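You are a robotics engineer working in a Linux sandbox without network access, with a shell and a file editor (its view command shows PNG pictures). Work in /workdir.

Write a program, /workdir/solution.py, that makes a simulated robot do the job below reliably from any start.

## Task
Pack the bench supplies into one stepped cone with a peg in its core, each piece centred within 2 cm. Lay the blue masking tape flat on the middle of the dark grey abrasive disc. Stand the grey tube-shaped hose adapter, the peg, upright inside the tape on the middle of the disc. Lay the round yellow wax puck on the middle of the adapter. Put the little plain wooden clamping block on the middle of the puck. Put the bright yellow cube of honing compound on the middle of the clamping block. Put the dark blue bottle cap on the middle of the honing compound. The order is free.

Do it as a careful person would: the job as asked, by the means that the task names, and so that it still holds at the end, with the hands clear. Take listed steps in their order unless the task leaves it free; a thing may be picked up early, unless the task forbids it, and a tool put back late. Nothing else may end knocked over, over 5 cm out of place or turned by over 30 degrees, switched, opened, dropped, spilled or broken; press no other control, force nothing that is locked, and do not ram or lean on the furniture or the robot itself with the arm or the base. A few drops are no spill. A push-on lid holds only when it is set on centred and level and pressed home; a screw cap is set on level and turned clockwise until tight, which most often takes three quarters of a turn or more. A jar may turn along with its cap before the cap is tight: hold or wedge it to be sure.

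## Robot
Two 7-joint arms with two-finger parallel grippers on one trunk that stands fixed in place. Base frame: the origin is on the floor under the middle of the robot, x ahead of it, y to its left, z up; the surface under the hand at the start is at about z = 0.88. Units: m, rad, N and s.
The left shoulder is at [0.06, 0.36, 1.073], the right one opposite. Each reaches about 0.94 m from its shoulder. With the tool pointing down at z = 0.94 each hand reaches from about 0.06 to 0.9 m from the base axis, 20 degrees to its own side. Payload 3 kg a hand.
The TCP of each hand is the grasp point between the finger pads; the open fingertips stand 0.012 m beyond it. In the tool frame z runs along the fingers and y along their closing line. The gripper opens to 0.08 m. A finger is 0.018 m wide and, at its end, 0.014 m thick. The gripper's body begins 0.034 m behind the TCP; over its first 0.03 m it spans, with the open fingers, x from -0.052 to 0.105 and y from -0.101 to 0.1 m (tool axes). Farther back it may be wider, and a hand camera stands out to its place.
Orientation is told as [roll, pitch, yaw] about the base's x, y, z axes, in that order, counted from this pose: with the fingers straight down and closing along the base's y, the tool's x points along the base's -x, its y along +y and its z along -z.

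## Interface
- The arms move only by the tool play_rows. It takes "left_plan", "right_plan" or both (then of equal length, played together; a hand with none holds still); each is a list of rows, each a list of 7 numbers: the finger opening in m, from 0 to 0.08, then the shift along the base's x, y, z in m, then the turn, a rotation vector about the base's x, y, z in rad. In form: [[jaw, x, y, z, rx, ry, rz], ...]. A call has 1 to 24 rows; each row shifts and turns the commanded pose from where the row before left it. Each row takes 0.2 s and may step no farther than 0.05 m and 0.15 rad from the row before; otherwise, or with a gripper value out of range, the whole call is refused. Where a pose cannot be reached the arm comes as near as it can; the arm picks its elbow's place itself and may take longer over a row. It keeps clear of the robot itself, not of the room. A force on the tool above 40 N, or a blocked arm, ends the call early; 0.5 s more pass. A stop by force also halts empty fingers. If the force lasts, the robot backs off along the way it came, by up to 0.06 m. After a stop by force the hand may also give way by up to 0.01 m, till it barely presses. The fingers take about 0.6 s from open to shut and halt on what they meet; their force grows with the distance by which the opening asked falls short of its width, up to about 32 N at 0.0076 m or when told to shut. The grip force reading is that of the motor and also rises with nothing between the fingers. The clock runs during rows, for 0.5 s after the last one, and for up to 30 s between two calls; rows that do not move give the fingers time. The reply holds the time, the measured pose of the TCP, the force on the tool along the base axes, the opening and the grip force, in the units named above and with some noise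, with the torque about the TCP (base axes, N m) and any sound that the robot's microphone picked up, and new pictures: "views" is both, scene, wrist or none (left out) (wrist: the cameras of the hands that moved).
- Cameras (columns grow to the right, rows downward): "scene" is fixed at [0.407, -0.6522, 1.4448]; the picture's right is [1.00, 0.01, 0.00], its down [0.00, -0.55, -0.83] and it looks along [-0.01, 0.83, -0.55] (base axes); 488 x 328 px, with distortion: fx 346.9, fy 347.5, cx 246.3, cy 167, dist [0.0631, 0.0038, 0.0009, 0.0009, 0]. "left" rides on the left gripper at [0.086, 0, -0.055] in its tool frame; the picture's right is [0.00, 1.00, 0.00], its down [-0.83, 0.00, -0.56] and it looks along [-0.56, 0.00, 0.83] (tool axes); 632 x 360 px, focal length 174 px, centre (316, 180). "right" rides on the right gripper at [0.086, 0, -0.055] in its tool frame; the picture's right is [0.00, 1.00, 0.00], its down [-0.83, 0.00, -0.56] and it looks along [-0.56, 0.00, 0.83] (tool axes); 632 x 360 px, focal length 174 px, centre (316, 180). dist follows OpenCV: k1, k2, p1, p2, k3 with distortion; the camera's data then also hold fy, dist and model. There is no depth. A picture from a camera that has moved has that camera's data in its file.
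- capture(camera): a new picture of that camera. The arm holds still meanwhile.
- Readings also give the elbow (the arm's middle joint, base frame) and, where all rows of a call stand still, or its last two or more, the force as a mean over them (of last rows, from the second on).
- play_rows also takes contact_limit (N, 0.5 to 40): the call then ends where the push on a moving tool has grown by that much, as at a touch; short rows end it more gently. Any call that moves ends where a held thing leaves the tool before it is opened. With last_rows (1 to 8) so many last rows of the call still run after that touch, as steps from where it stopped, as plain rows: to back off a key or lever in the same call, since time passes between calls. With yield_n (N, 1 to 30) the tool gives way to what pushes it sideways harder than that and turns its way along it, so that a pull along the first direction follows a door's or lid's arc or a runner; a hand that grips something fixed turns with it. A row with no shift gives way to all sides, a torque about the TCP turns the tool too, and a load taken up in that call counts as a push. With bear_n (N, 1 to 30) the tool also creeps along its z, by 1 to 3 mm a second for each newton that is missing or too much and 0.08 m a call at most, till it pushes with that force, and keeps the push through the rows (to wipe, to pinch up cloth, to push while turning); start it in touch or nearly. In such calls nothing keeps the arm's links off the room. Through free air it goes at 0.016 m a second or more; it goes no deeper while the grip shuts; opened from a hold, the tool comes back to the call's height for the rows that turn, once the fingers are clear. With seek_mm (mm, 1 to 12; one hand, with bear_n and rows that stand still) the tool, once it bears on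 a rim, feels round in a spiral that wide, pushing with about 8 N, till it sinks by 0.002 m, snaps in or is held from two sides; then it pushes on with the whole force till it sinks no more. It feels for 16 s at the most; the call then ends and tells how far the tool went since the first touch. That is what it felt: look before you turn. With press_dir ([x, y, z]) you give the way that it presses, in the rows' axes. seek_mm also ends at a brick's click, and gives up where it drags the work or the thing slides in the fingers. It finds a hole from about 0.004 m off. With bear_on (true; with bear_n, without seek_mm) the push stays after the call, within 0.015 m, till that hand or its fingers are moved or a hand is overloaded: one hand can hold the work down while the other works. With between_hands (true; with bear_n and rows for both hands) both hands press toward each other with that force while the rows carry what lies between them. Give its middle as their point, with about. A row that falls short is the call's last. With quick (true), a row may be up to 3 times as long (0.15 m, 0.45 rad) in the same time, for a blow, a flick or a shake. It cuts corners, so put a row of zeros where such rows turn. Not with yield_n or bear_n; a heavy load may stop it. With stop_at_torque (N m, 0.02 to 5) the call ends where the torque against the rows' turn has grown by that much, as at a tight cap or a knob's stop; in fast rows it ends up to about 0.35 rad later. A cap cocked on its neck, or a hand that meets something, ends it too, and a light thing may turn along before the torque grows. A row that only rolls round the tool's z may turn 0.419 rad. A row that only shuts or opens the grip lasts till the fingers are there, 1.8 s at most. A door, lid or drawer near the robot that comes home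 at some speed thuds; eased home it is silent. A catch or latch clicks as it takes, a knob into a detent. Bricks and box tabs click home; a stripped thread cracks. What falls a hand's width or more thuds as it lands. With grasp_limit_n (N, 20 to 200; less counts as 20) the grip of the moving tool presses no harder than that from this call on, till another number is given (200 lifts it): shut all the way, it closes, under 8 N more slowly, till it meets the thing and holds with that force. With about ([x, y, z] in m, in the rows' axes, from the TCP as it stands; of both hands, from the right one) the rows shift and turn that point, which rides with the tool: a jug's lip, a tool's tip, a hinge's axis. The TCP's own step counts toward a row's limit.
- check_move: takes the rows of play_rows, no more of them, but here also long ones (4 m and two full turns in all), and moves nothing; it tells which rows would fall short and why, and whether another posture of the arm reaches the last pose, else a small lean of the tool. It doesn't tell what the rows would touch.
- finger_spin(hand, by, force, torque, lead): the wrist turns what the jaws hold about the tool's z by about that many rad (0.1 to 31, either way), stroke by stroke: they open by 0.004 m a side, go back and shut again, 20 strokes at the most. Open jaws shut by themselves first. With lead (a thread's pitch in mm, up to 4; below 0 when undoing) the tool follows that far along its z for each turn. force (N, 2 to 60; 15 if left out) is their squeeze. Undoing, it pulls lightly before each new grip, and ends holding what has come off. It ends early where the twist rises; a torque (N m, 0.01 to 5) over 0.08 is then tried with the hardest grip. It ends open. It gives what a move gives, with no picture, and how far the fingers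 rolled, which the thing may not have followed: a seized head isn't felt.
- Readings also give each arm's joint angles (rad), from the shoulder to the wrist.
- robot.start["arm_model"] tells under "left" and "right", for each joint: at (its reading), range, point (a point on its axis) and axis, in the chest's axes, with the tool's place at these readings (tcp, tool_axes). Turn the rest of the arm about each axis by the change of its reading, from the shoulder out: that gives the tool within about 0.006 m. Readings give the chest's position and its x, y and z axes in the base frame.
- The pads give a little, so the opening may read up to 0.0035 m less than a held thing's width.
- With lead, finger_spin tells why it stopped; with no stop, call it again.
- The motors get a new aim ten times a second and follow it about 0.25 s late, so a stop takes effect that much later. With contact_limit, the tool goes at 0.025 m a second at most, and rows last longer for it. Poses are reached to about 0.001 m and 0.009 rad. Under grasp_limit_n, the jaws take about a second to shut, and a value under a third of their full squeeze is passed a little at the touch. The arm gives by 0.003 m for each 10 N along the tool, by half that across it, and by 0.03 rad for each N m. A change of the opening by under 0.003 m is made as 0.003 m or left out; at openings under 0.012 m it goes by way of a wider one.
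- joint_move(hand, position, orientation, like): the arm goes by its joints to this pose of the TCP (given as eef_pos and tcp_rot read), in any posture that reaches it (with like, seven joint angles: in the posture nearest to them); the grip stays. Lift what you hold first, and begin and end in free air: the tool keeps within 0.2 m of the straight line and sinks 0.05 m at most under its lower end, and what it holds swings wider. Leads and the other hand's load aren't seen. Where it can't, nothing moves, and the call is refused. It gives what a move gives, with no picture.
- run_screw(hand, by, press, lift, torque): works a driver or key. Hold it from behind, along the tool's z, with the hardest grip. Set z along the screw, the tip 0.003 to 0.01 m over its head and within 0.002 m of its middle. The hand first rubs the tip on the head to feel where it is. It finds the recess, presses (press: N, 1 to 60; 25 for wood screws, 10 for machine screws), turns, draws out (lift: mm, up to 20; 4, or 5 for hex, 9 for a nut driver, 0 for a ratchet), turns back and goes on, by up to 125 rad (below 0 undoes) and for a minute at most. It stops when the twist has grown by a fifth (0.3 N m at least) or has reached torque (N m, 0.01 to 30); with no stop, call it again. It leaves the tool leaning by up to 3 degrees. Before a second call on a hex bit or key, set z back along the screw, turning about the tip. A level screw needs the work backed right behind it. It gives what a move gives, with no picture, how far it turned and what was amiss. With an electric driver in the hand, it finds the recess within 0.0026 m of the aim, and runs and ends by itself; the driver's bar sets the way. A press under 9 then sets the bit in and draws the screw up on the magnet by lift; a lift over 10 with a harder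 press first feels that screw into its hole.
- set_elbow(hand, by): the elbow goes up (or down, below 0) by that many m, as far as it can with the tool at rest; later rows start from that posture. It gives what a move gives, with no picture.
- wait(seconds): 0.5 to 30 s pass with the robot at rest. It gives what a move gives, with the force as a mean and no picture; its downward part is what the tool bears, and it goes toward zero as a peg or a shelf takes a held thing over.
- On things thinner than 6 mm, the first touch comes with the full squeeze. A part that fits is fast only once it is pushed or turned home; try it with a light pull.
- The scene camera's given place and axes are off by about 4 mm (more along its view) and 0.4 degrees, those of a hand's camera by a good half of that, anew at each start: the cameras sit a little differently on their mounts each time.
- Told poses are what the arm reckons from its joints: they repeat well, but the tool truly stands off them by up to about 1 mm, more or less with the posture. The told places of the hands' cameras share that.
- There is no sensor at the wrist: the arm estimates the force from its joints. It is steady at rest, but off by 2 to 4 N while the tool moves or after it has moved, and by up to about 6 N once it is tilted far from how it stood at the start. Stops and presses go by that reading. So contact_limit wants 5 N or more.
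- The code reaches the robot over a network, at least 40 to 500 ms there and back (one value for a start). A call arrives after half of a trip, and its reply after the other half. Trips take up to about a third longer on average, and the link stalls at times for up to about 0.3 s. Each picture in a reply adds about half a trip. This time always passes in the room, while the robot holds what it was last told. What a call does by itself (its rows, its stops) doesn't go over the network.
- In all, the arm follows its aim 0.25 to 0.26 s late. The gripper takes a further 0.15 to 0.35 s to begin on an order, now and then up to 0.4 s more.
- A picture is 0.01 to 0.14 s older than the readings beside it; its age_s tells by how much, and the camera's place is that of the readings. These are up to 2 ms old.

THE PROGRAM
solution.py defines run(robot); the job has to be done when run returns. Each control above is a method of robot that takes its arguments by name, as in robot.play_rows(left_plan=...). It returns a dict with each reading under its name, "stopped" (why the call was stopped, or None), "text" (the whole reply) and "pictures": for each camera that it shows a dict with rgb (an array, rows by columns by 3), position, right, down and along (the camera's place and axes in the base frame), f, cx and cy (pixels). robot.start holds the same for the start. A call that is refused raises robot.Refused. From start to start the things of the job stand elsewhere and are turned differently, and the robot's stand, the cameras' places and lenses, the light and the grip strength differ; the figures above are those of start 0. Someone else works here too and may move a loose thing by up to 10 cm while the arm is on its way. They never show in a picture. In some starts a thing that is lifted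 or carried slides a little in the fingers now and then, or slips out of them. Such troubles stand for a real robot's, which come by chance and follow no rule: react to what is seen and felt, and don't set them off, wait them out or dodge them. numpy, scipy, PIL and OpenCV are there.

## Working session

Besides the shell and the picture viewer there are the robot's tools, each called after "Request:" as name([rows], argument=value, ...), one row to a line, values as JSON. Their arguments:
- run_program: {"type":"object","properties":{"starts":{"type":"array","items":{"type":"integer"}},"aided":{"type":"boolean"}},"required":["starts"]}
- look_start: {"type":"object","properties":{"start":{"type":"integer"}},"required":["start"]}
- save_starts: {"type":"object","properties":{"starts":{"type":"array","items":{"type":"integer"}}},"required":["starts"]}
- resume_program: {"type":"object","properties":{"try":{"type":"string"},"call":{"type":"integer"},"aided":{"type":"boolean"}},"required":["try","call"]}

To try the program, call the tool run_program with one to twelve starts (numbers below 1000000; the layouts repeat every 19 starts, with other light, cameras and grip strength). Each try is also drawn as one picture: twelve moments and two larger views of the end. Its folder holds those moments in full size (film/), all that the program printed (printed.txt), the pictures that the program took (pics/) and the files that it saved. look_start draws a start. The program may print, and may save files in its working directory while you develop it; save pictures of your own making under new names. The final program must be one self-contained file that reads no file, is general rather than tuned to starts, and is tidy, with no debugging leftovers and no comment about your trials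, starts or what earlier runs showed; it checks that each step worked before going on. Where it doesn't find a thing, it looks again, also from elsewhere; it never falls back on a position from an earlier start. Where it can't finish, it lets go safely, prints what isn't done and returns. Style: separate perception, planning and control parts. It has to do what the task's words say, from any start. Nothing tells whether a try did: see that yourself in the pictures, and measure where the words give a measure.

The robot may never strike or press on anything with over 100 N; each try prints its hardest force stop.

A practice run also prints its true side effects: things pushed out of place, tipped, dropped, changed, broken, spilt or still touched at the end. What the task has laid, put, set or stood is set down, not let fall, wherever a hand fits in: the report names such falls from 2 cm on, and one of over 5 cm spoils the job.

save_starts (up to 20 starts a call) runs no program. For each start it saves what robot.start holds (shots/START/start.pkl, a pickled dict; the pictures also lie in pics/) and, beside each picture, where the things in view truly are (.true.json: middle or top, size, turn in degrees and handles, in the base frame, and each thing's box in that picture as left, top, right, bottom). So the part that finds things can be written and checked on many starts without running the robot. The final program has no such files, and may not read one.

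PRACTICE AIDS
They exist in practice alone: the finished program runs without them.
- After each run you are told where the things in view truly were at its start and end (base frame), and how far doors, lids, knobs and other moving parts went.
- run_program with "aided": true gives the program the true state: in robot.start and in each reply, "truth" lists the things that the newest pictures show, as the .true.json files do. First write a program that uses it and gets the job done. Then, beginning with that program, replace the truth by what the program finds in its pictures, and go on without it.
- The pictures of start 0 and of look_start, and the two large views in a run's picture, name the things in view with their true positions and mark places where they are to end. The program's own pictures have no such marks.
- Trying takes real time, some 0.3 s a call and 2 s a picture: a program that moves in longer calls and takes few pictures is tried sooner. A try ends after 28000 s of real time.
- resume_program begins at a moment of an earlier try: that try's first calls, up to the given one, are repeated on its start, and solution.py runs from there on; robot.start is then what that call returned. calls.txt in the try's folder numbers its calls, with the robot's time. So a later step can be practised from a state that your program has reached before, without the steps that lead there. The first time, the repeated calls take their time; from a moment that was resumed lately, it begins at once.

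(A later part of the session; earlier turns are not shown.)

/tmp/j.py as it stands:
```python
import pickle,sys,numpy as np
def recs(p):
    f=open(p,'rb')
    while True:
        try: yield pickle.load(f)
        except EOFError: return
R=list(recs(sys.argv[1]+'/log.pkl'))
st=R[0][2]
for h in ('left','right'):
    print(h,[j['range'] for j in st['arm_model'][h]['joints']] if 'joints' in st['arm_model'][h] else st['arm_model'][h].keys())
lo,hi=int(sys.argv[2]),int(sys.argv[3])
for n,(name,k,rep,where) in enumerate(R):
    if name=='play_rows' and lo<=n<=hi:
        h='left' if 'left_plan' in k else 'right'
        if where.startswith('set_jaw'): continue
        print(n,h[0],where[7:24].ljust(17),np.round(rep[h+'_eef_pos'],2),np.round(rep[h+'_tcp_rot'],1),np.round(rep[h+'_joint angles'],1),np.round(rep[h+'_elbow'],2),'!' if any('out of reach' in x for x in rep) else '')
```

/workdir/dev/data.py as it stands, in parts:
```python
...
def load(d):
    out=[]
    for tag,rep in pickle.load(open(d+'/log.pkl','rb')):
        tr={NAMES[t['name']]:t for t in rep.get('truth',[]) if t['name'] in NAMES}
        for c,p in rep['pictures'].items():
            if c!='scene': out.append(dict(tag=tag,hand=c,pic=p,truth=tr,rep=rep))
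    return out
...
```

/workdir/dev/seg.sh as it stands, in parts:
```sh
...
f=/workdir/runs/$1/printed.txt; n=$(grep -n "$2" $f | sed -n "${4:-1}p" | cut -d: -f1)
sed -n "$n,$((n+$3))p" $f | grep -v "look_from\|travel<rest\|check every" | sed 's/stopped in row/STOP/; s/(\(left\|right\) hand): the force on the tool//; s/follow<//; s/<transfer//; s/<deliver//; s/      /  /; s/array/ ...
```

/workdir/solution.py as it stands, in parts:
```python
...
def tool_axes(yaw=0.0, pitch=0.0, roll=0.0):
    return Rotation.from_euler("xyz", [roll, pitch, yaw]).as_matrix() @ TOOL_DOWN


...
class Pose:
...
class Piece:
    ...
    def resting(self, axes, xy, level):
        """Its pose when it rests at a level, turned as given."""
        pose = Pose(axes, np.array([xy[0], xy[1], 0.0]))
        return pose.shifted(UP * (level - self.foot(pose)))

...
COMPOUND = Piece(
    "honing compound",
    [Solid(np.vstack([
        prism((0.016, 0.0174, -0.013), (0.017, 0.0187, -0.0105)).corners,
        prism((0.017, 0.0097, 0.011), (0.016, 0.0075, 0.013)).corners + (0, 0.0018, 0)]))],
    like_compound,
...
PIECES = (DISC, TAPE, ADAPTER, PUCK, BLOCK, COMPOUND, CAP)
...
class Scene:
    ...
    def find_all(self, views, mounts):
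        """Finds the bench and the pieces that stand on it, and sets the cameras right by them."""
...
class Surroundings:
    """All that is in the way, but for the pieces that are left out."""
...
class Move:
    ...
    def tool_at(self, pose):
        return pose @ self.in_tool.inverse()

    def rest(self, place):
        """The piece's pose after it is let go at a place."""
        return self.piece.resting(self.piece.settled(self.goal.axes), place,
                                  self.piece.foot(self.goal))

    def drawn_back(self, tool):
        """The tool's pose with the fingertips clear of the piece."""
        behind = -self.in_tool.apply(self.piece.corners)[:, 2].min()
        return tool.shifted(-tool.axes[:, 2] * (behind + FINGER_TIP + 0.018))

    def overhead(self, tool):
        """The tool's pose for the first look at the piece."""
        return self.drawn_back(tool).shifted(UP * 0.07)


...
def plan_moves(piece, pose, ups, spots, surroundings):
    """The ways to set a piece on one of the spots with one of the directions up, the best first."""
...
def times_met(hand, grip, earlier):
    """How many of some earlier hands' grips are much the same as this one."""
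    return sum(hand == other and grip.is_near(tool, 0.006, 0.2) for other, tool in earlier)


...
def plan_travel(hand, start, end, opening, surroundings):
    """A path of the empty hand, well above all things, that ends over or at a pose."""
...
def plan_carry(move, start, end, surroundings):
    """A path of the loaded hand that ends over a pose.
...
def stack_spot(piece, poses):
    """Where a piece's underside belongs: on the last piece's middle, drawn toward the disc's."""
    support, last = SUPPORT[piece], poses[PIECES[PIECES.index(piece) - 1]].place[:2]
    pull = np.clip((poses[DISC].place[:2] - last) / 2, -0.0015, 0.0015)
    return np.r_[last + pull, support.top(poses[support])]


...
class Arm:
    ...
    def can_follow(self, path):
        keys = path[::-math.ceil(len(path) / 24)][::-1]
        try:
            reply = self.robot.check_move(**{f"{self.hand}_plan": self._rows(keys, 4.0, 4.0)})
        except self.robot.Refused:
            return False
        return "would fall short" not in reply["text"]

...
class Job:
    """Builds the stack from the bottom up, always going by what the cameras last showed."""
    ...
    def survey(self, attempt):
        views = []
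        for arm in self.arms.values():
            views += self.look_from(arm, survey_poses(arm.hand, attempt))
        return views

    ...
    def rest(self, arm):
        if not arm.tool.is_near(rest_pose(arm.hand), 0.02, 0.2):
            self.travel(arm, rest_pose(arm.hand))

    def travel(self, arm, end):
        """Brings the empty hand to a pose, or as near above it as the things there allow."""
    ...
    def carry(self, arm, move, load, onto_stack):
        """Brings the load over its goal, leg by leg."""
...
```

```bash
cd /workdir && n=$(grep -n "Taking the honing" runs/020_start61/printed.txt | head -1 | cut -d: -f1); sed -n "$n,\$p" runs/020_start61/printed.txt | grep -v "confirm\|check\|look_from\|^$\|Looking from" | sed 's/follow<//; s/<deliver//; s/<take//' | head -150 | cut -c1-175
```

```text
Taking the honing compound to the stack.
   #225 t449.5 _command<travel l n11 [0.2998, -0.2831, 1.0441] [-0.005, 0.726, 1.457] F [-1.4, 0.1, -1.5] o 0.0575  
   #226 t450.5 _command<set_jaw l n1 [0.2999, -0.283, 1.0441] [-0.005, 0.73, 1.459] F [-1.4, -0.4, -1.7] o 0.0575  
   #228 t453.4 _command<reach_round l n7 [0.3023, -0.2844, 0.9273] [-0.005, 0.738, 1.449] F [-1.2, -0.3, -2.2] o 0.0575  
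   #230 t457.0 _command<reach_round l n10 [0.2972, -0.3116, 0.8961] [0.007, 0.73, 1.459] F [-1.2, -0.4, -3.1] o 0.0575  
   #231 t458.9 _command<set_jaw l n1 [0.2973, -0.3118, 0.8977] [0.009, 0.731, 1.459] F [0.2, -0.3, 0.2] o 0.0365  
      truth honing compound [0.295, -0.32, 0.894] -96.0 2 [0.88, 0.907]
   #233 t461.2 _command<carry l n14 [0.3047, -0.3058, 0.9468] [-0.014, 0.71, 1.411] F [1.0, 0.4, -1.4] o 0.0 stopped in row 3 (left hand): the held thing left the tool; the co
   #235 t465.4 _command<withdraw l n7 [0.3076, -0.2795, 1.008] [-0.014, 0.712, 1.411] F [-1.7, 0.0, -2.7] o 0.0  
   #236 t467.0 _command<set_jaw<withdraw l n1 [0.3079, -0.2791, 1.0077] [-0.014, 0.712, 1.411] F [-2.1, 0.8, -1.7] o 0.0563  
   #237 t472.7 _command<travel l n24 [0.3288, -0.286, 1.0728] [-0.157, -0.235, -1.1] F [-0.9, 2.2, -0.4] o 0.0563  
   #238 t476.5 _command<travel l n15 [0.342, -0.2901, 1.1103] [-0.003, -0.002, -2.771] F [-1.2, 1.3, 0.5] o 0.0563  
   #240 t480.3 _command<travel l n12 [0.2961, -0.2662, 1.1105] [0.004, 0.002, -1.368] F [-0.4, 0.0, -0.4] o 0.0563  
   #242 t484.4 _command<travel l n13 [0.2653, -0.3081, 1.1106] [0.0, 0.0, 0.084] F [0.0, -0.1, -0.2] o 0.0563  
   #244 t488.2 _command<travel l n12 [0.2938, -0.3387, 1.1092] [-0.002, 0.0, 1.225] F [-0.3, 0.6, 0.7] o 0.0563  ['left hand out of reach, approached as far as the arm can']
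      find_fallen honing compound q0.98 (array([ 0.2936, -0.3204,  0.893 ]), array([0., 0., 1.]))
Setback: the honing compound slipped out of the fingers.
Taking the honing compound to the stack.
   #259 t508.4 _command<travel l n9 [0.2972, -0.2844, 1.0541] [-0.009, 0.729, 1.443] F [-2.1, 0.8, -4.3] o 0.0563  
   #260 t509.4 _command<set_jaw l n1 [0.2971, -0.2844, 1.0541] [-0.009, 0.726, 1.443] F [-1.8, 1.2, -4.7] o 0.0563  
   #262 t512.4 _command<reach_round l n8 [0.2978, -0.2835, 0.9275] [0.002, 0.737, 1.45] F [-0.8, 0.3, -2.5] o 0.0563  
   #264 t515.9 _command<reach_round l n10 [0.2957, -0.3126, 0.8958] [0.002, 0.735, 1.451] F [-1.0, -0.2, -2.2] o 0.0563  
   #265 t517.8 _command<set_jaw l n1 [0.2952, -0.3126, 0.8973] [0.004, 0.737, 1.454] F [-2.1, 0.9, -0.2] o 0.037  
   #267 t520.1 _command<carry l n14 [0.2955, -0.312, 0.9031] [0.005, 0.74, 1.454] F [-1.6, 1.6, 0.6] o 0.032 stopped in row 2 (left hand): the force on the tool passed its lim
   #269 t523.1 _command<carry l n14 [0.3044, -0.3048, 0.9503] [-0.059, 0.655, 1.274] F [-1.0, -1.2, -2.6] o 0.0 stopped in row 5 (left hand): the held thing left the tool; the
      truth honing compound [0.306, -0.325, 0.893] -95.0 0 [0.88, 0.906]
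Setback: the honing compound slipped out of the fingers.
   #271 t527.1 _command<withdraw l n7 [0.3086, -0.2804, 1.0132] [-0.056, 0.654, 1.279] F [-1.5, 0.8, -3.0] o 0.0  
   #272 t528.8 _command<set_jaw<withdraw l n1 [0.3088, -0.2802, 1.013] [-0.058, 0.656, 1.278] F [-1.6, 0.9, -3.0] o 0.0565  
   #273 t534.5 _command<travel l n24 [0.3249, -0.2912, 1.0762] [-0.129, -0.22, -1.229] F [-1.5, -1.3, -2.3] o 0.0565  
   #274 t538.2 _command<travel l n14 [0.3359, -0.2976, 1.1096] [0.0, -0.005, -2.785] F [-0.8, -0.4, -1.4] o 0.0565  
   #276 t542.0 _command<travel l n12 [0.2871, -0.2736, 1.1097] [0.004, 0.002, -1.384] F [-0.5, -0.2, -0.4] o 0.0565  
   #278 t546.0 _command<travel l n13 [0.2572, -0.3141, 1.1103] [-0.002, -0.002, 0.072] F [-0.3, 0.3, -1.8] o 0.0565  
   #280 t550.4 _command<travel l n12 [0.2832, -0.3434, 1.1096] [-0.002, 0.0, 1.162] F [-0.3, -1.7, -0.8] o 0.0565  ['left hand out of reach, approached as far as the arm can']
      find_fallen honing compound q0.98 (array([ 0.3062, -0.3245,  0.893 ]), array([0., 0., 1.]))
Setback: the hand was held up with the honing compound.
Taking the honing compound to the stack.
   #289 t566.3 _command<travel l n10 [0.3095, -0.2872, 1.0472] [0.005, 0.742, 1.493] F [-0.8, -0.1, -2.1] o 0.0565  
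   #290 t567.3 _command<set_jaw l n1 [0.3096, -0.2872, 1.0475] [0.003, 0.74, 1.491] F [-0.8, 0.0, -1.9] o 0.0565  
   #292 t570.1 _command<reach_round l n7 [0.3094, -0.2884, 0.9275] [0.003, 0.731, 1.491] F [-1.4, 1.7, -2.4] o 0.0565  
   #294 t573.5 _command<reach_round l n10 [0.3079, -0.3167, 0.8962] [-0.003, 0.729, 1.492] F [-1.4, -0.2, -1.8] o 0.0565  
   #295 t575.5 _command<set_jaw l n1 [0.308, -0.3168, 0.8979] [0.0, 0.733, 1.494] F [-1.5, 0.7, 0.1] o 0.0365  
   #297 t578.0 _command<carry l n14 [0.3143, -0.3074, 0.9411] [-0.035, 0.698, 1.417] F [-1.1, -0.5, -2.3] o 0.0 stopped in row 3 (left hand): the held thing left the tool; the
   #299 t582.1 _command<withdraw l n7 [0.3167, -0.2814, 1.0024] [-0.035, 0.698, 1.419] F [-0.5, 1.4, -1.8] o 0.0  
   #300 t583.7 _command<set_jaw<withdraw l n1 [0.3167, -0.2814, 1.0023] [-0.035, 0.698, 1.419] F [-0.5, 1.4, -1.7] o 0.0565  
   #301 t589.5 _command<travel l n24 [0.3367, -0.2882, 1.0704] [-0.147, -0.234, -1.088] F [-0.5, 0.5, -1.0] o 0.0565  
   #302 t593.3 _command<travel l n15 [0.3506, -0.2928, 1.1094] [0.004, -0.002, -2.759] F [0.3, 0.4, -0.1] o 0.0565  
   #304 t597.1 _command<travel l n12 [0.3067, -0.2681, 1.1104] [0.0, -0.002, -1.347] F [-0.4, 1.0, 0.0] o 0.0565  
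   #306 t601.1 _command<travel l n13 [0.2741, -0.3116, 1.1103] [0.004, 0.002, 0.089] F [-0.6, -0.3, 0.2] o 0.0565  
   #308 t604.8 _command<travel l n12 [0.3045, -0.34, 1.1095] [-0.003, 0.003, 1.223] F [0.5, 0.0, -1.4] o 0.0565  ['left hand out of reach, approached as far as the arm can']
      find_fallen honing compound q0.99 (array([ 0.3071, -0.3247,  0.893 ]), array([0., 0., 1.]))
Setback: the honing compound slipped out of the fingers.
Taking the honing compound to the stack.
   #317 t617.6 _command<travel l n9 [0.3105, -0.2875, 1.0543] [-0.003, 0.735, 1.475] F [-2.2, 0.9, -1.0] o 0.0565  
   #318 t618.7 _command<set_jaw l n1 [0.3103, -0.2876, 1.0543] [-0.004, 0.731, 1.475] F [-1.9, 0.9, -2.0] o 0.0565  
   #320 t621.7 _command<reach_round l n8 [0.3114, -0.288, 0.9275] [-0.004, 0.735, 1.475] F [-0.7, 0.0, -0.7] o 0.0565  
   #322 t625.0 _command<reach_round l n10 [0.3077, -0.316, 0.8962] [-0.002, 0.733, 1.475] F [-1.1, 1.7, -2.4] o 0.0565  
   #323 t627.0 _command<set_jaw l n1 [0.3076, -0.316, 0.8978] [0.0, 0.735, 1.477] F [-1.8, 0.9, 1.4] o 0.0365  
      truth honing compound [0.306, -0.324, 0.894] -95.0 2 [0.88, 0.907]
   #325 t629.4 _command<carry l n14 [0.3138, -0.3072, 0.9412] [-0.024, 0.702, 1.41] F [0.0, -0.7, -2.8] o 0.0 stopped in row 3 (left hand): the held thing left the tool; the c
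      truth honing compound [0.303, -0.325, 0.893] -95.0 0 [0.88, 0.906]
   #327 t633.5 _command<withdraw l n7 [0.3173, -0.2809, 1.0024] [-0.024, 0.702, 1.414] F [-0.9, 1.7, -2.6] o 0.0  
   #328 t635.2 _command<set_jaw<withdraw l n1 [0.3172, -0.2809, 1.0026] [-0.024, 0.702, 1.414] F [-1.1, 1.7, -2.5] o 0.0563  
   #329 t640.9 _command<travel l n24 [0.3381, -0.2881, 1.0696] [-0.159, -0.232, -1.089] F [-1.8, 1.1, -1.6] o 0.0563  
   #330 t644.7 _command<travel l n15 [0.3513, -0.2919, 1.109] [0.0, -0.002, -2.761] F [-0.6, 1.9, 0.0] o 0.0563  
   #332 t648.5 _command<travel l n12 [0.3044, -0.2689, 1.1102] [0.005, 0.0, -1.356] F [-0.8, 0.6, 0.5] o 0.0563  
   #334 t652.5 _command<travel l n13 [0.2753, -0.3114, 1.1102] [-0.005, 0.003, 0.093] F [-0.5, -0.2, -0.8] o 0.0563  
   #336 t656.2 _command<travel l n12 [0.3037, -0.3405, 1.1102] [0.0, 0.0, 1.211] F [0.1, -1.0, -0.4] o 0.0563  ['left hand out of reach, approached as far as the arm can']
      find_fallen honing compound q0.99 (array([ 0.3029, -0.3249,  0.893 ]), array([0., 0., 1.]))
Setback: the honing compound slipped out of the fingers.
Taking the honing compound to the stack.
   #345 t672.9 _command<travel l n9 [0.3056, -0.2879, 1.0533] [0.004, 0.736, 1.496] F [-1.6, -0.3, 0.1] o 0.0563  
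   #346 t673.9 _command<set_jaw l n1 [0.3059, -0.2879, 1.0534] [0.002, 0.735, 1.494] F [-0.7, -0.9, -1.1] o 0.0563  
   #348 t676.9 _command<reach_round l n8 [0.3066, -0.2883, 0.9274] [0.002, 0.737, 1.476] F [-1.0, 1.0, -2.7] o 0.0563  
   #350 t680.2 _command<reach_round l n10 [0.3034, -0.317, 0.8965] [0.002, 0.726, 1.485] F [-0.5, 1.1, -3.0] o 0.0563  
   #351 t682.1 _command<set_jaw l n1 [0.304, -0.317, 0.8981] [0.005, 0.73, 1.489] F [-1.1, 0.1, 1.4] o 0.036  
   #353 t684.6 _command<carry l n14 [0.3099, -0.31, 0.9493] [-0.015, 0.707, 1.445] F [-0.9, 1.1, -3.3] o 0.0 stopped in row 3 (left hand): the held thing left the tool; the co
      truth honing compound [0.298, -0.324, 0.893] -92.0 0 [0.88, 0.906]
   #355 t688.6 _command<withdraw l n7 [0.3121, -0.2837, 1.0104] [-0.015, 0.707, 1.445] F [-0.8, -0.1, -2.6] o 0.0  
   #356 t690.2 _command<set_jaw<withdraw l n1 [0.3122, -0.2837, 1.0102] [-0.015, 0.707, 1.445] F [-0.6, -0.2, -2.6] o 0.056  
   #357 t695.9 _command<travel l n24 [0.3335, -0.2902, 1.0732] [-0.152, -0.234, -1.084] F [-1.6, -0.3, -1.6] o 0.056  
   #358 t699.8 _command<travel l n15 [0.3466, -0.2953, 1.1092] [-0.002, -0.002, -2.77] F [-1.5, 0.3, -0.5] o 0.056  
   #360 t703.5 _command<travel l n12 [0.3019, -0.271, 1.11] [0.0, -0.002, -1.358] F [-0.5, 1.0, -0.5] o 0.056  
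   #362 t707.6 _command<travel l n13 [0.2699, -0.313, 1.1105] [0.002, 0.007, 0.084] F [1.5, -0.2, -0.2] o 0.056  
   #364 t711.0 _command<travel l n12 [0.2961, -0.3403, 1.1108] [0.004, -0.005, 1.105] F [-0.6, 0.7, -0.7] o 0.056  ['left hand out of reach, approached as far as the arm can']
      find_fallen honing compound q0.99 (array([ 0.2979, -0.3243,  0.893 ]), array([0., 0., 1.]))
Setback: the honing compound slipped out of the fingers.
Taking the honing compound to the stack.
   #377 t730.9 _command<travel l n11 [0.2988, -0.2871, 1.0424] [0.0, 0.736, 1.552] F [-0.2, 1.5, -2.2] o 0.056  
   #378 t731.9 _command<set_jaw l n1 [0.299, -0.2871, 1.0426] [-0.002, 0.733, 1.55] F [-0.6, 1.6, -2.6] o 0.056  
   #380 t734.7 _command<reach_round l n7 [0.3007, -0.2871, 0.9278] [-0.002, 0.735, 1.525] F [-1.3, -0.5, -3.0] o 0.056  
   #382 t738.1 _command<reach_round l n10 [0.2978, -0.3159, 0.8966] [-0.002, 0.735, 1.541] F [-2.3, 0.7, -1.8] o 0.056  
   #383 t740.0 _command<set_jaw l n1 [0.2981, -0.3161, 0.898] [0.002, 0.736, 1.543] F [-2.1, 0.5, 2.0] o 0.0362  
   #385 t742.2 _command<carry l n15 [0.2975, -0.3155, 0.9648] [0.0, 0.733, 1.543] F [-0.6, 0.1, -3.3] o 0.0 stopped in row 3 (left hand): the held thing left the tool; the com
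   #387 t746.5 _command<withdraw l n7 [0.2983, -0.2882, 1.0251] [-0.002, 0.733, 1.541] F [-0.6, 0.6, -3.5] o 0.0  
   #388 t748.2 _command<set_jaw<withdraw l n1 [0.2985, -0.2881, 1.0252] [-0.002, 0.735, 1.541] F [-0.5, 0.7, -3.5] o 0.056  
   #389 t753.9 _command<travel l n24 [0.3188, -0.298, 1.0782] [-0.171, -0.25, -0.988] F [-0.3, -1.1, -0.7] o 0.056  
   #390 t757.9 _command<travel l n16 [0.3327, -0.304, 1.1113] [0.004, -0.004, -2.785] F [-0.6, 0.0, 0.7] o 0.056  
   #392 t761.8 _command<travel l n12 [0.2904, -0.2767, 1.1102] [-0.002, 0.0, -1.382] F [0.2, -0.1, -0.9] o 0.056  
   #394 t765.8 _command<travel l n13 [0.2586, -0.3186, 1.1107] [-0.003, -0.003, 0.072] F [1.0, 0.9, -0.5] o 0.056  
   #396 t770.3 _command<travel l n12 [0.2851, -0.3472, 1.1094] [0.004, 0.002, 1.148] F [0.5, 0.8, -0.5] o 0.056  ['left hand out of reach, approached as far as the arm can']
      find_fallen honing compound q0.99 (array([ 0.2979, -0.3246,  0.893 ]), array([0., 0., 1.]))
Setback: the honing compound slipped out of the fingers.
   #408 t791.9 _command<travel l n24 [0.3144, 0.4345, 1.1026] [-0.007, 0.005, 0.164] F [-0.9, -1.4, -2.1] o 0.056  
   #409 t793.6 _command<travel l n4 [0.3203, 0.5709, 1.1024] [-0.003, 0.007, -0.005] F [0.4, -0.5, 0.1] o 0.056  
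Taking the honing compound to the stack.
   #411 t798.6 _command<travel r n19 [0.3016, -0.2881, 1.0195] [0.0, 0.733, 1.508] F [-0.7, -3.9, 0.9] o 0.0575  
   #412 t799.6 _command<set_jaw r n1 [0.3013, -0.2884, 1.0197] [-0.004, 0.733, 1.506] F [-0.2, -3.9, 0.9] o 0.0575  
   #414 t802.2 _command<reach_round r n6 [0.3004, -0.2887, 0.9275] [0.003, 0.733, 1.504] F [-0.4, -1.4, 0.0] o 0.0575  
   #416 t805.7 _command<reach_round r n10 [0.2987, -0.3166, 0.896] [0.005, 0.733, 1.506] F [0.1, -2.7, 0.5] o 0.0575  
   #417 t807.8 _command<set_jaw r n1 [0.2991, -0.3162, 0.897] [0.01, 0.733, 1.511] F [-0.2, -4.8, 6.4] o 0.0367  
   #419 t811.7 _command<carry r n11 [0.4087, -0.1588, 0.9138] [0.005, 0.641, 1.99] F [-1.2, -5.6, 4.5] o 0.0235  
      truth honing compound [0.41, -0.166, 0.893] -65.0 0 [0.88, 0.906]
The honing compound has slid in the fingers.
   #421 t813.8 _command<carry r n6 [0.4087, -0.1594, 0.9572] [0.004, 0.641, 1.992] F [-1.2, -2.3, -1.3] o 0.0 stopped in row 2 (right hand): the held thing left the tool; the 
   #423 t817.7 _command<withdraw r n6 [0.4019, -0.1453, 1.0078] [0.004, 0.642, 1.99] F [0.9, -1.8, -1.5] o 0.0  
   #424 t819.3 _command<set_jaw<withdraw r n1 [0.402, -0.1453, 1.0077] [0.004, 0.644, 1.99] F [0.9, -1.6, -1.3] o 0.0563  
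   #425 t825.0 _command<travel r n24 [0.3908, -0.1299, 1.0921] [-0.09, -0.099, -0.403] F [1.8, -3.3, -1.8] o 0.0563  
   #426 t827.0 _command<travel r n6 [0.3876, -0.1249, 1.1095] [0.0, -0.002, -1.028] F [-0.1, -2.8, -2.8] o 0.0563  
   #428 t830.8 _command<travel r n12 [0.371, -0.1739, 1.1092] [-0.005, 0.0, 0.375] F [0.0, -1.2, -0.6] o 0.0563  
   #430 t834.7 _command<travel r n13 [0.4179, -0.1989, 1.1107] [0.003, 0.001, 1.822] F [0.0, -2.4, -0.6] o 0.0563  
   #432 t838.5 _command<travel r n12 [0.4488, -0.1555, 1.1102] [0.003, -0.004, -3.058] F [-1.2, -2.6, -0.9] o 0.0563  
      find_fallen honing compound q1.00 (array([ 0.4086, -0.1676,  0.893 ]), array([0., 0., 1.]))
Setback: the honing compound slipped out of the fingers.
Taking the honing compound to the stack.
   #435 t853.9 _command<travel r n23 [0.4089, -0.1663, 1.0254] [-0.005, 0.002, 0.392] F [-0.3, -1.0, 0.6] o 0.0563  
   #436 t855.4 _command<set_jaw r n1 [0.4089, -0.1664, 1.0254] [-0.005, 0.002, 0.397] F [-0.6, -0.9, 0.6] o 0.0532  
   #438 t858.1 _command<reach_round r n6 [0.4086, -0.1677, 0.9359] [0.004, -0.002, 0.422] F [-1.3, -0.9, 2.3] o 0.0532  
   #440 t861.5 _command<reach_round r n10 [0.4079, -0.167, 0.8938] [-0.005, 0.002, 0.438] F [-0.5, -4.0, -0.4] o 0.0532  
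   #441 t862.9 _command<set_jaw r n1 [0.408, -0.167, 0.8939] [-0.004, 0.002, 0.438] F [-0.7, -3.9, -0.7] o 0.0355  
   #443 t865.8 _command<carry r n5 [0.3633, -0.1108, 0.9061] [-0.005, 0.001, 0.606] F [1.1, -4.5, 0.5] o 0.0355  
      truth honing compound [0.364, -0.11, 0.905] -55.0 0 [0.892, 0.918]
   #445 t869.1 _command<carry r n8 [0.3697, -0.0546, 1.0344] [0.003, 0.004, 0.73] F [-0.1, -3.7, 0.6] o 0.0355  
      truth honing compound [0.37, -0.054, 1.034] -48.0 0 [1.02, 1.047]
   #447 t871.9 _command<carry r n6 [0.3815, 0.0388, 1.0605] [-0.007, 0.002, 0.955] F [-0.1, -3.2, -1.0] o 0.0355  
      truth honing compound [0.382, 0.039, 1.06] -35.0 0 [1.047, 1.073]
   #449 t874.5 _command<lower r n5 [0.3799, 0.0389, 1.0455] [-0.005, 0.0, 0.948] F [-1.3, -2.1, -1.4] o 0.0355  
      truth honing compound [0.38, 0.039, 1.045] -36.0 0 [1.032, 1.058]
   #450 t877.1 _command<lower r n18 [0.3801, 0.0388, 1.0407] [-0.005, 0.0, 0.946] F [0.0, -2.4, 0.5] o 0.0355 stopped in row 9 (right hand): the force on the tool changed by a
      truth honing compound [0.38, 0.04, 1.04] -36.0 0 [1.027, 1.053]
   #451 t878.3 _command<set_jaw<withdraw r n1 [0.3802, 0.0388, 1.0406] [-0.005, 0.0, 0.948] F [-0.3, -2.6, -0.1] o 0.0455  
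   #452 t880.6 _command<withdraw r n7 [0.3798, 0.0383, 1.1131] [-0.005, 0.0, 0.946] F [-0.8, -1.6, -0.7] o 0.0455  
   #453 t881.9 _command<set_jaw<withdraw r n1 [0.3797, 0.0396, 1.1129] [-0.005, 0.0, 0.946] F [-0.5, -2.2, -0.6] o 0.0535  
   #455 t886.4 _command<travel r n14 [0.3491, 0.0635, 1.122] [0.0, -0.002, -0.651] F [0.8, -2.4, 0.0] o 0.0535  
   #457 t890.2 _command<travel r n12 [0.3514, 0.012, 1.1229] [0.004, 0.0, 0.744] F [-1.7, -0.1, -1.5] o 0.0535  
   #459 t894.2 _command<travel r n13 [0.4041, 0.0068, 1.123] [-0.002, 0.005, 2.197] F [-1.0, -0.9, -0.2] o 0.0535  
   #461 t898.0 _command<travel r n12 [0.4158, 0.0578, 1.1228] [-0.005, -0.002, -2.684] F [0.8, -3.5, -1.6] o 0.0535  
Taking the bottle cap to the stack.
   #464 t906.5 _command<travel r n24 [0.4367, -0.1723, 1.0258] [0.005, 0.0, 0.613] F [0.7, -2.2, 0.1] o 0.0535  
   #465 t908.5 _command<travel r n6 [0.4419, -0.2329, 1.0127] [0.001, 0.002, -0.161] F [-0.9, -0.2, -0.4] o 0.0535  
```

```bash
cd /workdir && n=$(grep -n "Taking the honing" runs/020_start61/printed.txt | head -1 | cut -d: -f1); sed -n "$((n-16)),${n}p" runs/020_start61/printed.txt | cut -c1-260; sed -n "$n,\$p" runs/020_start61/printed.txt | grep "#267" ; python3 - <<'EOF'
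import pickle
f=open('/workdir/runs/020_start61/log.pkl','rb'); n=0
while True:
    try: r=pickle.load(f)
    except EOFError: break
    if n in (231,233,267): print(n, r[1].get('left_plan')[:4], r[2]['text'][:900].replace('\n',' | '))
    if n==232:
        import cv2; a=r[2]['pictures']['left']['rgb']
    if n==229: b=r[2]['pictures']['left']['rgb']
    if n==418: c=r[2]['pictures']['right']['rgb']
    if n==420: d=r[2]['pictures']['right']['rgb']
    n+=1
import numpy as np
cv2.imwrite('/workdir/dev/z.png',cv2.resize(np.vstack([np.hstack([b,a]),np.hstack([c,d])])[...,::-1],None,fx=1.5,fy=1.5))
EOF
```

```text
      confirm masking tape SEEN [0.3814 0.0387 0.9011] q0.98
      confirm abrasive disc SEEN [0.3811 0.0403 0.8843] q0.88
ENDS clamping block [0.015 0.014 0.014 0.02 ] 1 -> 1
   #212 check left hand would fall short: row 6, 7, 8, 9, 10, 11 (row 6: the arm would meet the other arm; short by 0.038 m and 0.244 rad; another posture of the arm reaches the last pose)
   #213 check left hand would fall short: row 6, 7, 8, 9, 10, 11 (row 6: the arm would meet the other arm; short by 0.038 m and 0.244 rad; another posture of the arm reaches the last pose)
   #214 check left hand would fall short: row 6, 7, 8, 9, 10 (row 6: the arm would meet the other arm; short by 0.038 m and 0.244 rad; another posture of the arm reaches the last pose)
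   #215 check left hand would fall short: row 6, 7, 8, 9, 10, 11 (row 6: the arm would meet the other arm; short by 0.038 m and 0.244 rad; another posture of the arm reaches the last pose)
   #216 check left hand would fall short: row 10, 11, 12 (row 10: the arm would meet the other arm; short by 0.007 m and 0.0 rad; another posture of the arm reaches the last pose)
   #217 check left hand would fall short: row 10, 11, 12 (row 10: the arm would meet the other arm; short by 0.007 m and 0.0 rad; another posture of the arm reaches the last pose)
   #218 check left hand would fall short: row 6 (row 6: the arm would meet the other arm; short by 0.018 m and 0.0 rad; another posture of the arm reaches the last pose)
   #219 check left hand would fall short: row 6 (row 6: the arm would meet the other arm; short by 0.018 m and 0.0 rad; another posture of the arm reaches the last pose)
   #220 check left hand would fall short: row 5, 6, 7 (row 5: the arm would meet the other arm; short by 0.02 m and 0.0 rad; another posture of the arm reaches the last pose)
   #221 check left hand would fall short: row 7, 8, 9 (row 7: the arm would meet the other arm; short by 0.028 m and 0.0 rad; another posture of the arm reaches the last pose)
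   #222 check left hand would fall short: row 7, 8, 9 (row 7: the arm would meet the other arm; short by 0.028 m and 0.0 rad; another posture of the arm reaches the last pose)
   #223 check left hand would fall short: row 5, 6, 7 (row 5: the arm would meet the other arm; short by 0.02 m and 0.0 rad; another posture of the arm reaches the last pose)
   #224 check every row is in reach
Taking the honing compound to the stack.
   #267 t520.1 _command<follow<carry l n14 [0.2955, -0.312, 0.9031] [0.005, 0.74, 1.454] F [-1.6, 1.6, 0.6] o 0.032 stopped in row 2 (left hand): the force on the tool passed its limit a 
231 [[0.0, 0.0, 0.0, 0.0, 0.0, 0.0, 0.0]] time: 458.9 | left_eef_pos: [0.2973, -0.3118, 0.8977] | left_tcp_rot: [0.009, 0.731, 1.459] | left_contact_force: [0.2, -0.3, 0.2] | left_mean force: [-0.23, -0.33, -0.65] | left_ft_torque: [-0.26, 0.0, 0.1] | left_opening: 0.0365 | left_finger_force: 31.9 | left_joint angles: [-0.948, -1.091, 1.936, 1.862, 2.005, 0.986, 1.538] | left_elbow: [-0.0492, 0.0761, 1.193] | right_eef_pos: [0.3192, -0.571, 1.0994] | right_tcp_rot: [0.003, -0.002, -0.002] | right_contact_force: [0.1, -3.3, -0.8] | right_mean force: [0.12, -3.23, -0.79] | right_ft_torque: [0.32, -0.04, -0.06] | right_opening: 0.0575 | right_finger_force: 0.1 | right_joint angles: [-0.344, -0.737, -0.293, 2.637, -0.204, 1.227, -0.494] | right_elbow: [-0.0928, -0.331, 1.3599] | left joints allow a turn about the tool's z of: [2.618, -0.524] | chest position: [0.0002, 0.0001, 1.073] | chest axes: [[1.0, 0.0, 0.0], [0.0, 1.0, 0.0], [0.0, 0.0, 1.0]]
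233 [[0.0, 0.0, 0.0, 0.025780376593652732, -1.3877787807814457e-17, -7.825417370011726e-18, 1.1712303745804677e-18], [0.0, 0.0, 0.0, 0.025780376593652732, -1.3877787807814457e-17, -7.825417370011726e-18, 1.1712303745804677e-18], [0.0, 0.012667896105288123, 0.01037961534265125, 0.0, 0.03628255609415196, -0.03494438683962446, -0.06764958471903969], [0.0, 0.012667896105288068, 0.010379615342651194, 0.0, 0.03487149482233942, -0.03212895770657404, -0.06971149183657989]] time: 461.2 | left_eef_pos: [0.3047, -0.3058, 0.9468] | left_tcp_rot: [-0.014, 0.71, 1.411] | left_contact_force: [1.0, 0.4, -1.4] | left_ft_torque: [-0.27, 0.02, -0.11] | left_opening: 0.0 | left_finger_force: 23.9 | left_joint angles: [-0.92, -1.025, 1.855, 1.88, 1.881, 1.028, 1.562] | left_elbow: [-0.048, 0.0879, 1.2169] | right_eef_pos: [0.3195, -0.5711, 1.0992] | right_tcp_rot: [0.003, 0.0, -0.002] | right_contact_force: [0.5, -4.1, -1.2] | right_ft_torque: [0.37, 0.01, -0.08] | right_opening: 0.0575 | right_finger_force: 0.1 | right_joint angles: [-0.344, -0.737, -0.293, 2.637, -0.204, 1.227, -0.494] | right_elbow: [-0.0928, -0.331, 1.3599] | left joints allow a turn about the tool's z of: [4.014, -0.524] | chest position: [0.0005, 0.0, 1.073] | chest axes: [[1.0, -0.0001, -0.0004], [0.0001, 1.0, 0.0001], [0.0004, -0.0001, 1.0]] | stopped in row 3 (left hand): the held thing left the tool; the commanded pose is now the m
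267 [[0.0, 0.0, 0.0, 0.022417293677027383, -3.646930263316734e-17, 9.793042161181527e-18, -6.041780821037466e-20], [0.0, 0.0, 0.0, 0.022417293677027383, -3.646930263316734e-17, 9.793042161181527e-18, -6.041780821037466e-20], [0.0, 0.012725748930061231, 0.010387738911552591, 0.0, 0.03646733779363234, -0.034665869760057796, -0.06722006230125513], [0.0, 0.012725748930061287, 0.010387738911552591, 0.0, 0.03503069770097564, -0.031869183508596494, -0.06929030718103767]] time: 520.1 | left_eef_pos: [0.2955, -0.312, 0.9031] | left_tcp_rot: [0.005, 0.74, 1.454] | left_contact_force: [-1.6, 1.6, 0.6] | left_ft_torque: [-0.28, -0.09, 0.14] | left_opening: 0.032 | left_finger_force: 31.5 | left_joint angles: [-0.846, -1.398, 1.717, 1.902, 2.206, 1.232, 1.662] | left_elbow: [-0.086, 0.0709, 1.115] | right_eef_pos: [0.3192, -0.571, 1.0994] | right_tcp_rot: [0.003, -0.002, -0.002] | right_contact_force: [-0.7, -1.3, 0.1] | right_ft_torque: [0.1, -0.21, -0.02] | right_opening: 0.0575 | right_finger_force: 0.0 | right_joint angles: [-0.344, -0.737, -0.293, 2.637, -0.204, 1.227, -0.494] | right_elbow: [-0.0928, -0.331, 1.3599] | left joints allow a turn about the tool's z of: [0.524, -0.524] | chest position: [0.0002, 0.0001, 1.073] | chest axes: [[1.0, 0.0, 0.0], [0.0, 1.0, 0.0], [0.0, 0.0, 1.0]] | stops so far: 1, the hardest at 40 N | stopped in row 2 (left hand): the force on the tool passed its limit 
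```

View /workdir/dev/z.png

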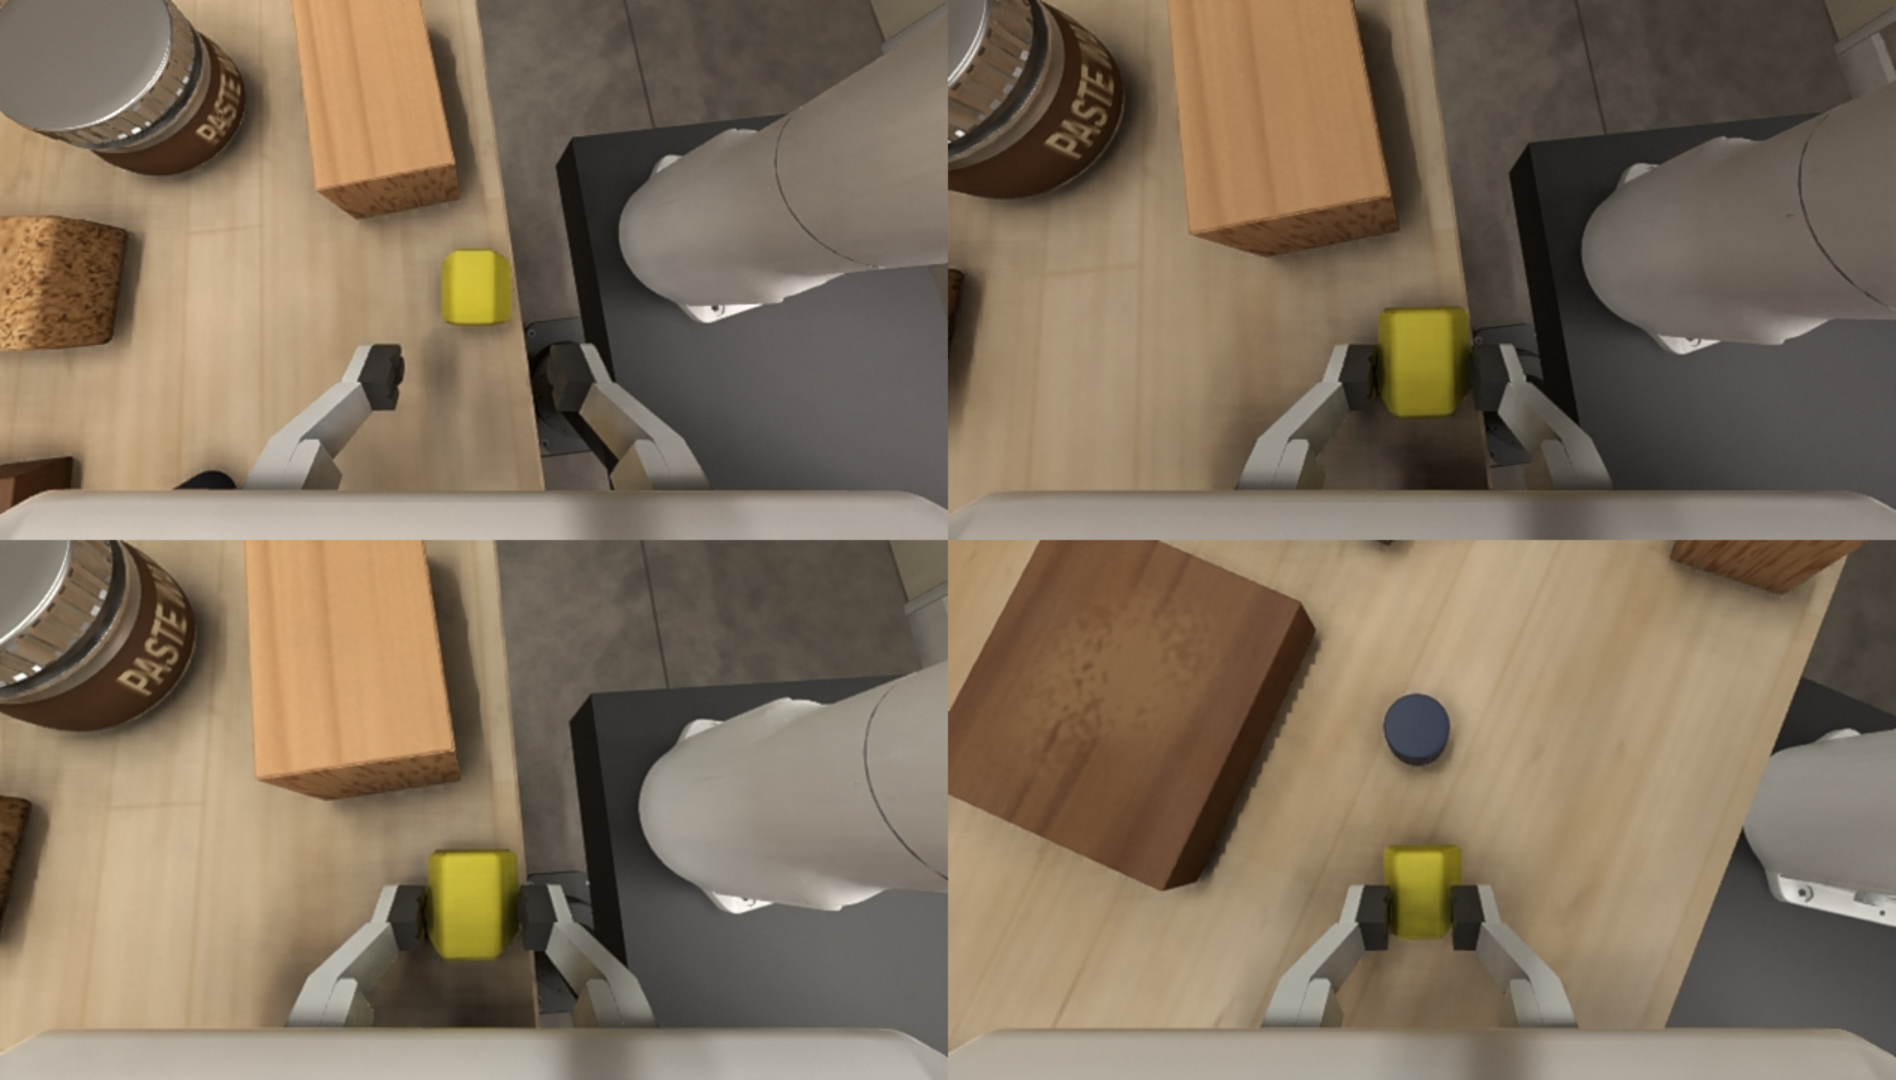

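```bash
cd /workdir && cat src/p[0-9]*.py > solution.py && cat >> solution.py <<'EOF'

def run(robot):
    job = Job(robot); sc = job.scene
    sc.find_all(job.survey(0), [arm.mount for arm in job.arms.values()])
    P = sc.poses
    for p in PIECES[1:5]:
        s = stack_spot(p, P); P[p] = p.resting(P[p].axes, s, s[2])
    sur = Surroundings(sc, COMPOUND); ev = Surroundings(sc)
    moves = plan_moves(COMPOUND, P[COMPOUND], COMPOUND.ups, [stack_spot(COMPOUND, P)], sur)
    uniq = []
    for m in moves:
        g = m.tool_at(P[COMPOUND])
        if not times_met(m.hand, g, [(u.hand, u.tool_at(P[COMPOUND])) for u in uniq]): uniq.append(m)
    uniq = uniq[:16]
    L, R = job.arms['left'], job.arms['right']
    job.rest(L)
    for m in uniq:
        g = m.tool_at(P[COMPOUND]); print(m.hand, m.width, 'cost %.1f' % m.cost, g.place.round(3), 'z', g.axes[:, 2].round(2), 'x', g.axes[:, 0].round(2))
    for x, y, z, yaw in ((0.32, -0.57, 1.1, 0), (0.32, -0.72, 1.12, -0.5), (0.28, -0.8, 1.15, -0.9), (0.45, -0.75, 1.15, -0.5), (0.15, -0.8, 1.2, -1.3)):
        try: job.travel(R, Pose(tool_axes(yaw), np.array([x, y, z])))
        except Setback as e: print(e)
        out = ''
        for m in uniq:
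            if m.hand != 'left': out += '-'; continue
            g = m.tool_at(P[COMPOUND]); ready = m.drawn_back(g)
            there = plan_travel('left', L.tool, m.overhead(g), m.opening, ev); carry = there and plan_carry(m, g, m.tool_at(m.goal), sur)
            out += 'n' if not carry else 'Y' if L.can_follow(there[::4] + [there[-1], ready, g] + carry[::4] + [carry[-1]]) else '.'
        print((x, y, z), out)
    robot.capture(camera='scene'); robot.capture(camera='right')
EOF
```

```text
(no output)
```

Request:
run_program(starts=[61], aided=true)

```text
start 61: the program ran to its end; ended at 132 s after 86 calls; force stops 0; side effects: none; picture: runs/021_start61/film.png
truly, at the start (base frame, m): masking tape middle [0.451, 0.225, 0.892], turned -97.0 degrees; abrasive disc middle [0.382, 0.04, 0.884], turned -43.0 degrees; hose adapter middle [0.378, 0.473, 0.925], turned -7.0 degrees; beeswax puck middle [0.321, -0.19, 0.891], turned -162.0 degrees; clamping block middle [0.455, -0.169, 0.893], turned -26.0 degrees; honing compound middle [0.297, -0.32, 0.893], turned -96.0 degrees; lid middle [0.442, -0.23, 0.888], turned -90.0 degrees; worn carbide insert middle [0.579, 0.27, 0.954], turned -108.0 degrees; helical cutterhead middle [0.579, 0.28, 0.923], turned -90.0 degrees; walnut panel middle [0.571, -0.19, 0.889], turned -90.0 degrees; sanding block middle [0.546, -0.35, 0.895], turned -5.0 degrees; cutterhead cradle middle [0.579, 0.27, 0.903], turned -90.0 degrees; brass brush middle [0.661, 0.269, 0.889], turned -87.0 degrees; wax tin lid middle [0.466, -0.45, 0.916], turned -90.0 degrees; carbide insert middle [0.562, 0.07, 0.885], turned -90.0 degrees; carbide insert middle [0.586, 0.07, 0.885], turned -72.0 degrees
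truly, at the end (base frame, m): masking tape middle [0.451, 0.225, 0.892], turned -97.0 degrees; abrasive disc middle [0.382, 0.04, 0.884], turned -43.0 degrees; hose adapter middle [0.378, 0.473, 0.925], turned -7.0 degrees; beeswax puck middle [0.321, -0.19, 0.891], turned -162.0 degrees; clamping block middle [0.455, -0.169, 0.893], turned -26.0 degrees; honing compound middle [0.297, -0.32, 0.893], turned -96.0 degrees; lid middle [0.442, -0.23, 0.888], turned -90.0 degrees; waterstone middle [0.574, 0.56, 0.898], turned -90.0 degrees; bench chisel middle [0.659, 0.554, 0.891], turned 180.0 degrees; worn carbide insert middle [0.579, 0.27, 0.954], turned -108.0 degrees; helical cutterhead middle [0.579, 0.28, 0.923], turned -90.0 degrees; bench chisel middle [0.705, 0.554, 0.891], turned 178.0 degrees
left 0.036 cost 14.2 [ 0.293 -0.321  0.903] z [ 0.26 -0.03 -0.97] x [-0.96  0.1  -0.26]
left 0.036 cost 16.5 [ 0.295 -0.321  0.895] z [ 0.26 -0.03 -0.97] x [-0.96  0.1  -0.26]
left 0.038 cost 20.1 [ 0.296 -0.319  0.895] z [-0.03 -0.26 -0.97] x [ 0.1   0.96 -0.26]
left 0.038 cost 21.0 [ 0.296 -0.316  0.896] z [-0.05 -0.5  -0.87] x [-0.09 -0.86  0.5 ]
left 0.038 cost 21.3 [ 0.296 -0.319  0.895] z [-0.03 -0.26 -0.97] x [-0.1  -0.96  0.26]
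left 0.036 cost 22.5 [ 0.295 -0.321  0.902] z [ 0.  0. -1.] x [-0.99  0.1   0.  ]
left 0.038 cost 23.3 [ 0.296 -0.313  0.896] z [-0.07 -0.67 -0.74] x [-0.08 -0.74  0.67]
right 0.038 cost 23.8 [ 0.296 -0.313  0.896] z [-0.07 -0.67 -0.74] x [-0.08 -0.74  0.67]
left 0.038 cost 28.8 [ 0.295 -0.321  0.902] z [ 0.  0. -1.] x [0.1  0.99 0.  ]
left 0.038 cost 30.2 [ 0.295 -0.321  0.902] z [ 0.  0. -1.] x [-0.1  -0.99  0.  ]
(0.32, -0.57, 1.1) YYYY.YY-Y.
(0.32, -0.72, 1.12) YYYY.YY-Y.
(0.28, -0.8, 1.15) YYYY.YY-Y.
(0.45, -0.75, 1.15) YYYY.YY-Y.
(0.15, -0.8, 1.2) ..Y..YY-Y.
```

```bash
cd /workdir && for d in runs/01[0356]_*/; do f=$d/printed.txt; c=$(grep -c "would fall short" $f); [ "$c" != 0 ] && echo "$d $c"; done; python3 /tmp/j.py runs/013_start118 100 140 | tail -22; grep "would fall" runs/013_start118/printed.txt | cut -c1-150 | head -20
```

```text
left dict_keys(['at', 'range', 'point', 'axis', 'slides', 'tcp', 'tool_axes'])
right dict_keys(['at', 'range', 'point', 'axis', 'slides', 'tcp', 'tool_axes'])
100 r reach_round<take  [ 0.45 -0.17  0.94] [-0.  -0.   1.1] [ 0.3 -0.1  0.2  2.6  0.   0.7 -0.7] [ 0.1  -0.33  1.4 ] 
102 r reach_round<take  [ 0.45 -0.17  0.89] [0.  0.  1.1] [ 0.2  0.   0.2  2.6 -0.   0.5 -0.7] [ 0.14 -0.32  1.39] 
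105 r carry<deliver     [ 0.43 -0.1   0.91] [0.  0.  1.1] [ 0.3  0.   0.3  2.5  0.   0.6 -0.5] [ 0.13 -0.31  1.39] 
107 r carry<deliver     [0.38 0.04 1.03] [0.  0.  1.1] [ 0.4 -0.1  0.4  2.2  0.   1.  -0.2] [ 0.1  -0.3   1.39] 
109 r lower<deliver     [0.38 0.04 1.02] [0.  0.  1.1] [ 0.4 -0.   0.4  2.3  0.   0.9 -0.2] [ 0.1  -0.3   1.39] 
110 r lower<deliver     [0.38 0.04 1.01] [0.  0.  1.1] [ 0.4 -0.   0.4  2.3  0.   0.9 -0.2] [ 0.1  -0.3   1.39] 
112 r withdraw<deliver  [0.38 0.04 1.09] [0.  0.  1.1] [ 0.4 -0.1  0.4  2.2  0.1  1.1 -0.3] [ 0.08 -0.31  1.4 ] 
115 r travel<rest       [ 0.32 -0.57  1.1 ] [ 0.  0. -0.] [-0.3 -0.8 -0.4  2.6 -0.3  1.2 -0.4] [-0.1  -0.35  1.36] 
117 l travel<take       [ 0.29 -0.22  1.02] [ 0.  -0.2 -0.1] [ 0.4  0.4  0.9  1.9 -0.6  1.   1.5] [0.18 0.24 1.35] 
118 l travel<take       [ 0.29 -0.32  1.02] [-0.  -0.3 -0.1] [ 0.7  0.7  0.8  1.5 -0.8  1.2  1.6] [0.2  0.16 1.29] 
121 l reach_round<take  [ 0.28 -0.32  0.94] [ 0.  -0.3 -0.1] [ 0.7  0.8  0.7  1.5 -0.8  1.1  1.6] [0.22 0.14 1.26] 
123 l reach_round<take  [ 0.29 -0.32  0.9 ] [ 0.  -0.3 -0.1] [ 0.7  0.8  0.7  1.5 -0.9  1.   1.6] [0.22 0.14 1.25] 
126 l carry<deliver     [ 0.36 -0.15  0.93] [-0.  -0.3 -0.4] [ 0.2  0.4  0.9  2.2 -0.8  0.7  1.2] [0.21 0.27 1.34] 
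128 l carry<deliver     [ 0.37 -0.07  1.02] [ 0.  -0.3 -0.5] [-0.1 -0.2  1.   2.4  0.   0.6  0.5] [0.05 0.29 1.39] 
130 l carry<deliver     [0.38 0.04 1.07] [-0.  -0.3 -0.6] [ 0.2 -0.5  0.6  2.6  0.4  0.7 -0.1] [-0.04  0.33  1.38] 
132 l lower<deliver     [0.38 0.04 1.06] [ 0.  -0.3 -0.6] [ 0.2 -0.5  0.6  2.6  0.4  0.7 -0.1] [-0.04  0.33  1.38] 
133 l lower<deliver     [0.38 0.04 1.06] [ 0.  -0.3 -0.6] [ 0.2 -0.5  0.6  2.6  0.4  0.7 -0.1] [-0.04  0.33  1.38] 
134 l lower<deliver     [0.38 0.04 1.06] [ 0.  -0.3 -0.6] [ 0.2 -0.5  0.6  2.6  0.4  0.7 -0.1] [-0.04  0.33  1.38] 
137 l withdraw<deliver  [0.37 0.05 1.11] [ 0.  -0.3 -0.6] [ 0.2 -0.6  0.6  2.5  0.4  0.8 -0.1] [-0.06  0.34  1.37] 
140 l travel<rest       [0.32 0.57 1.1 ] [ 0. -0.  0.] [-0.4 -0.7 -0.2  2.6 -0.2  1.2 -0.5] [-0.09  0.32  1.36] 
```

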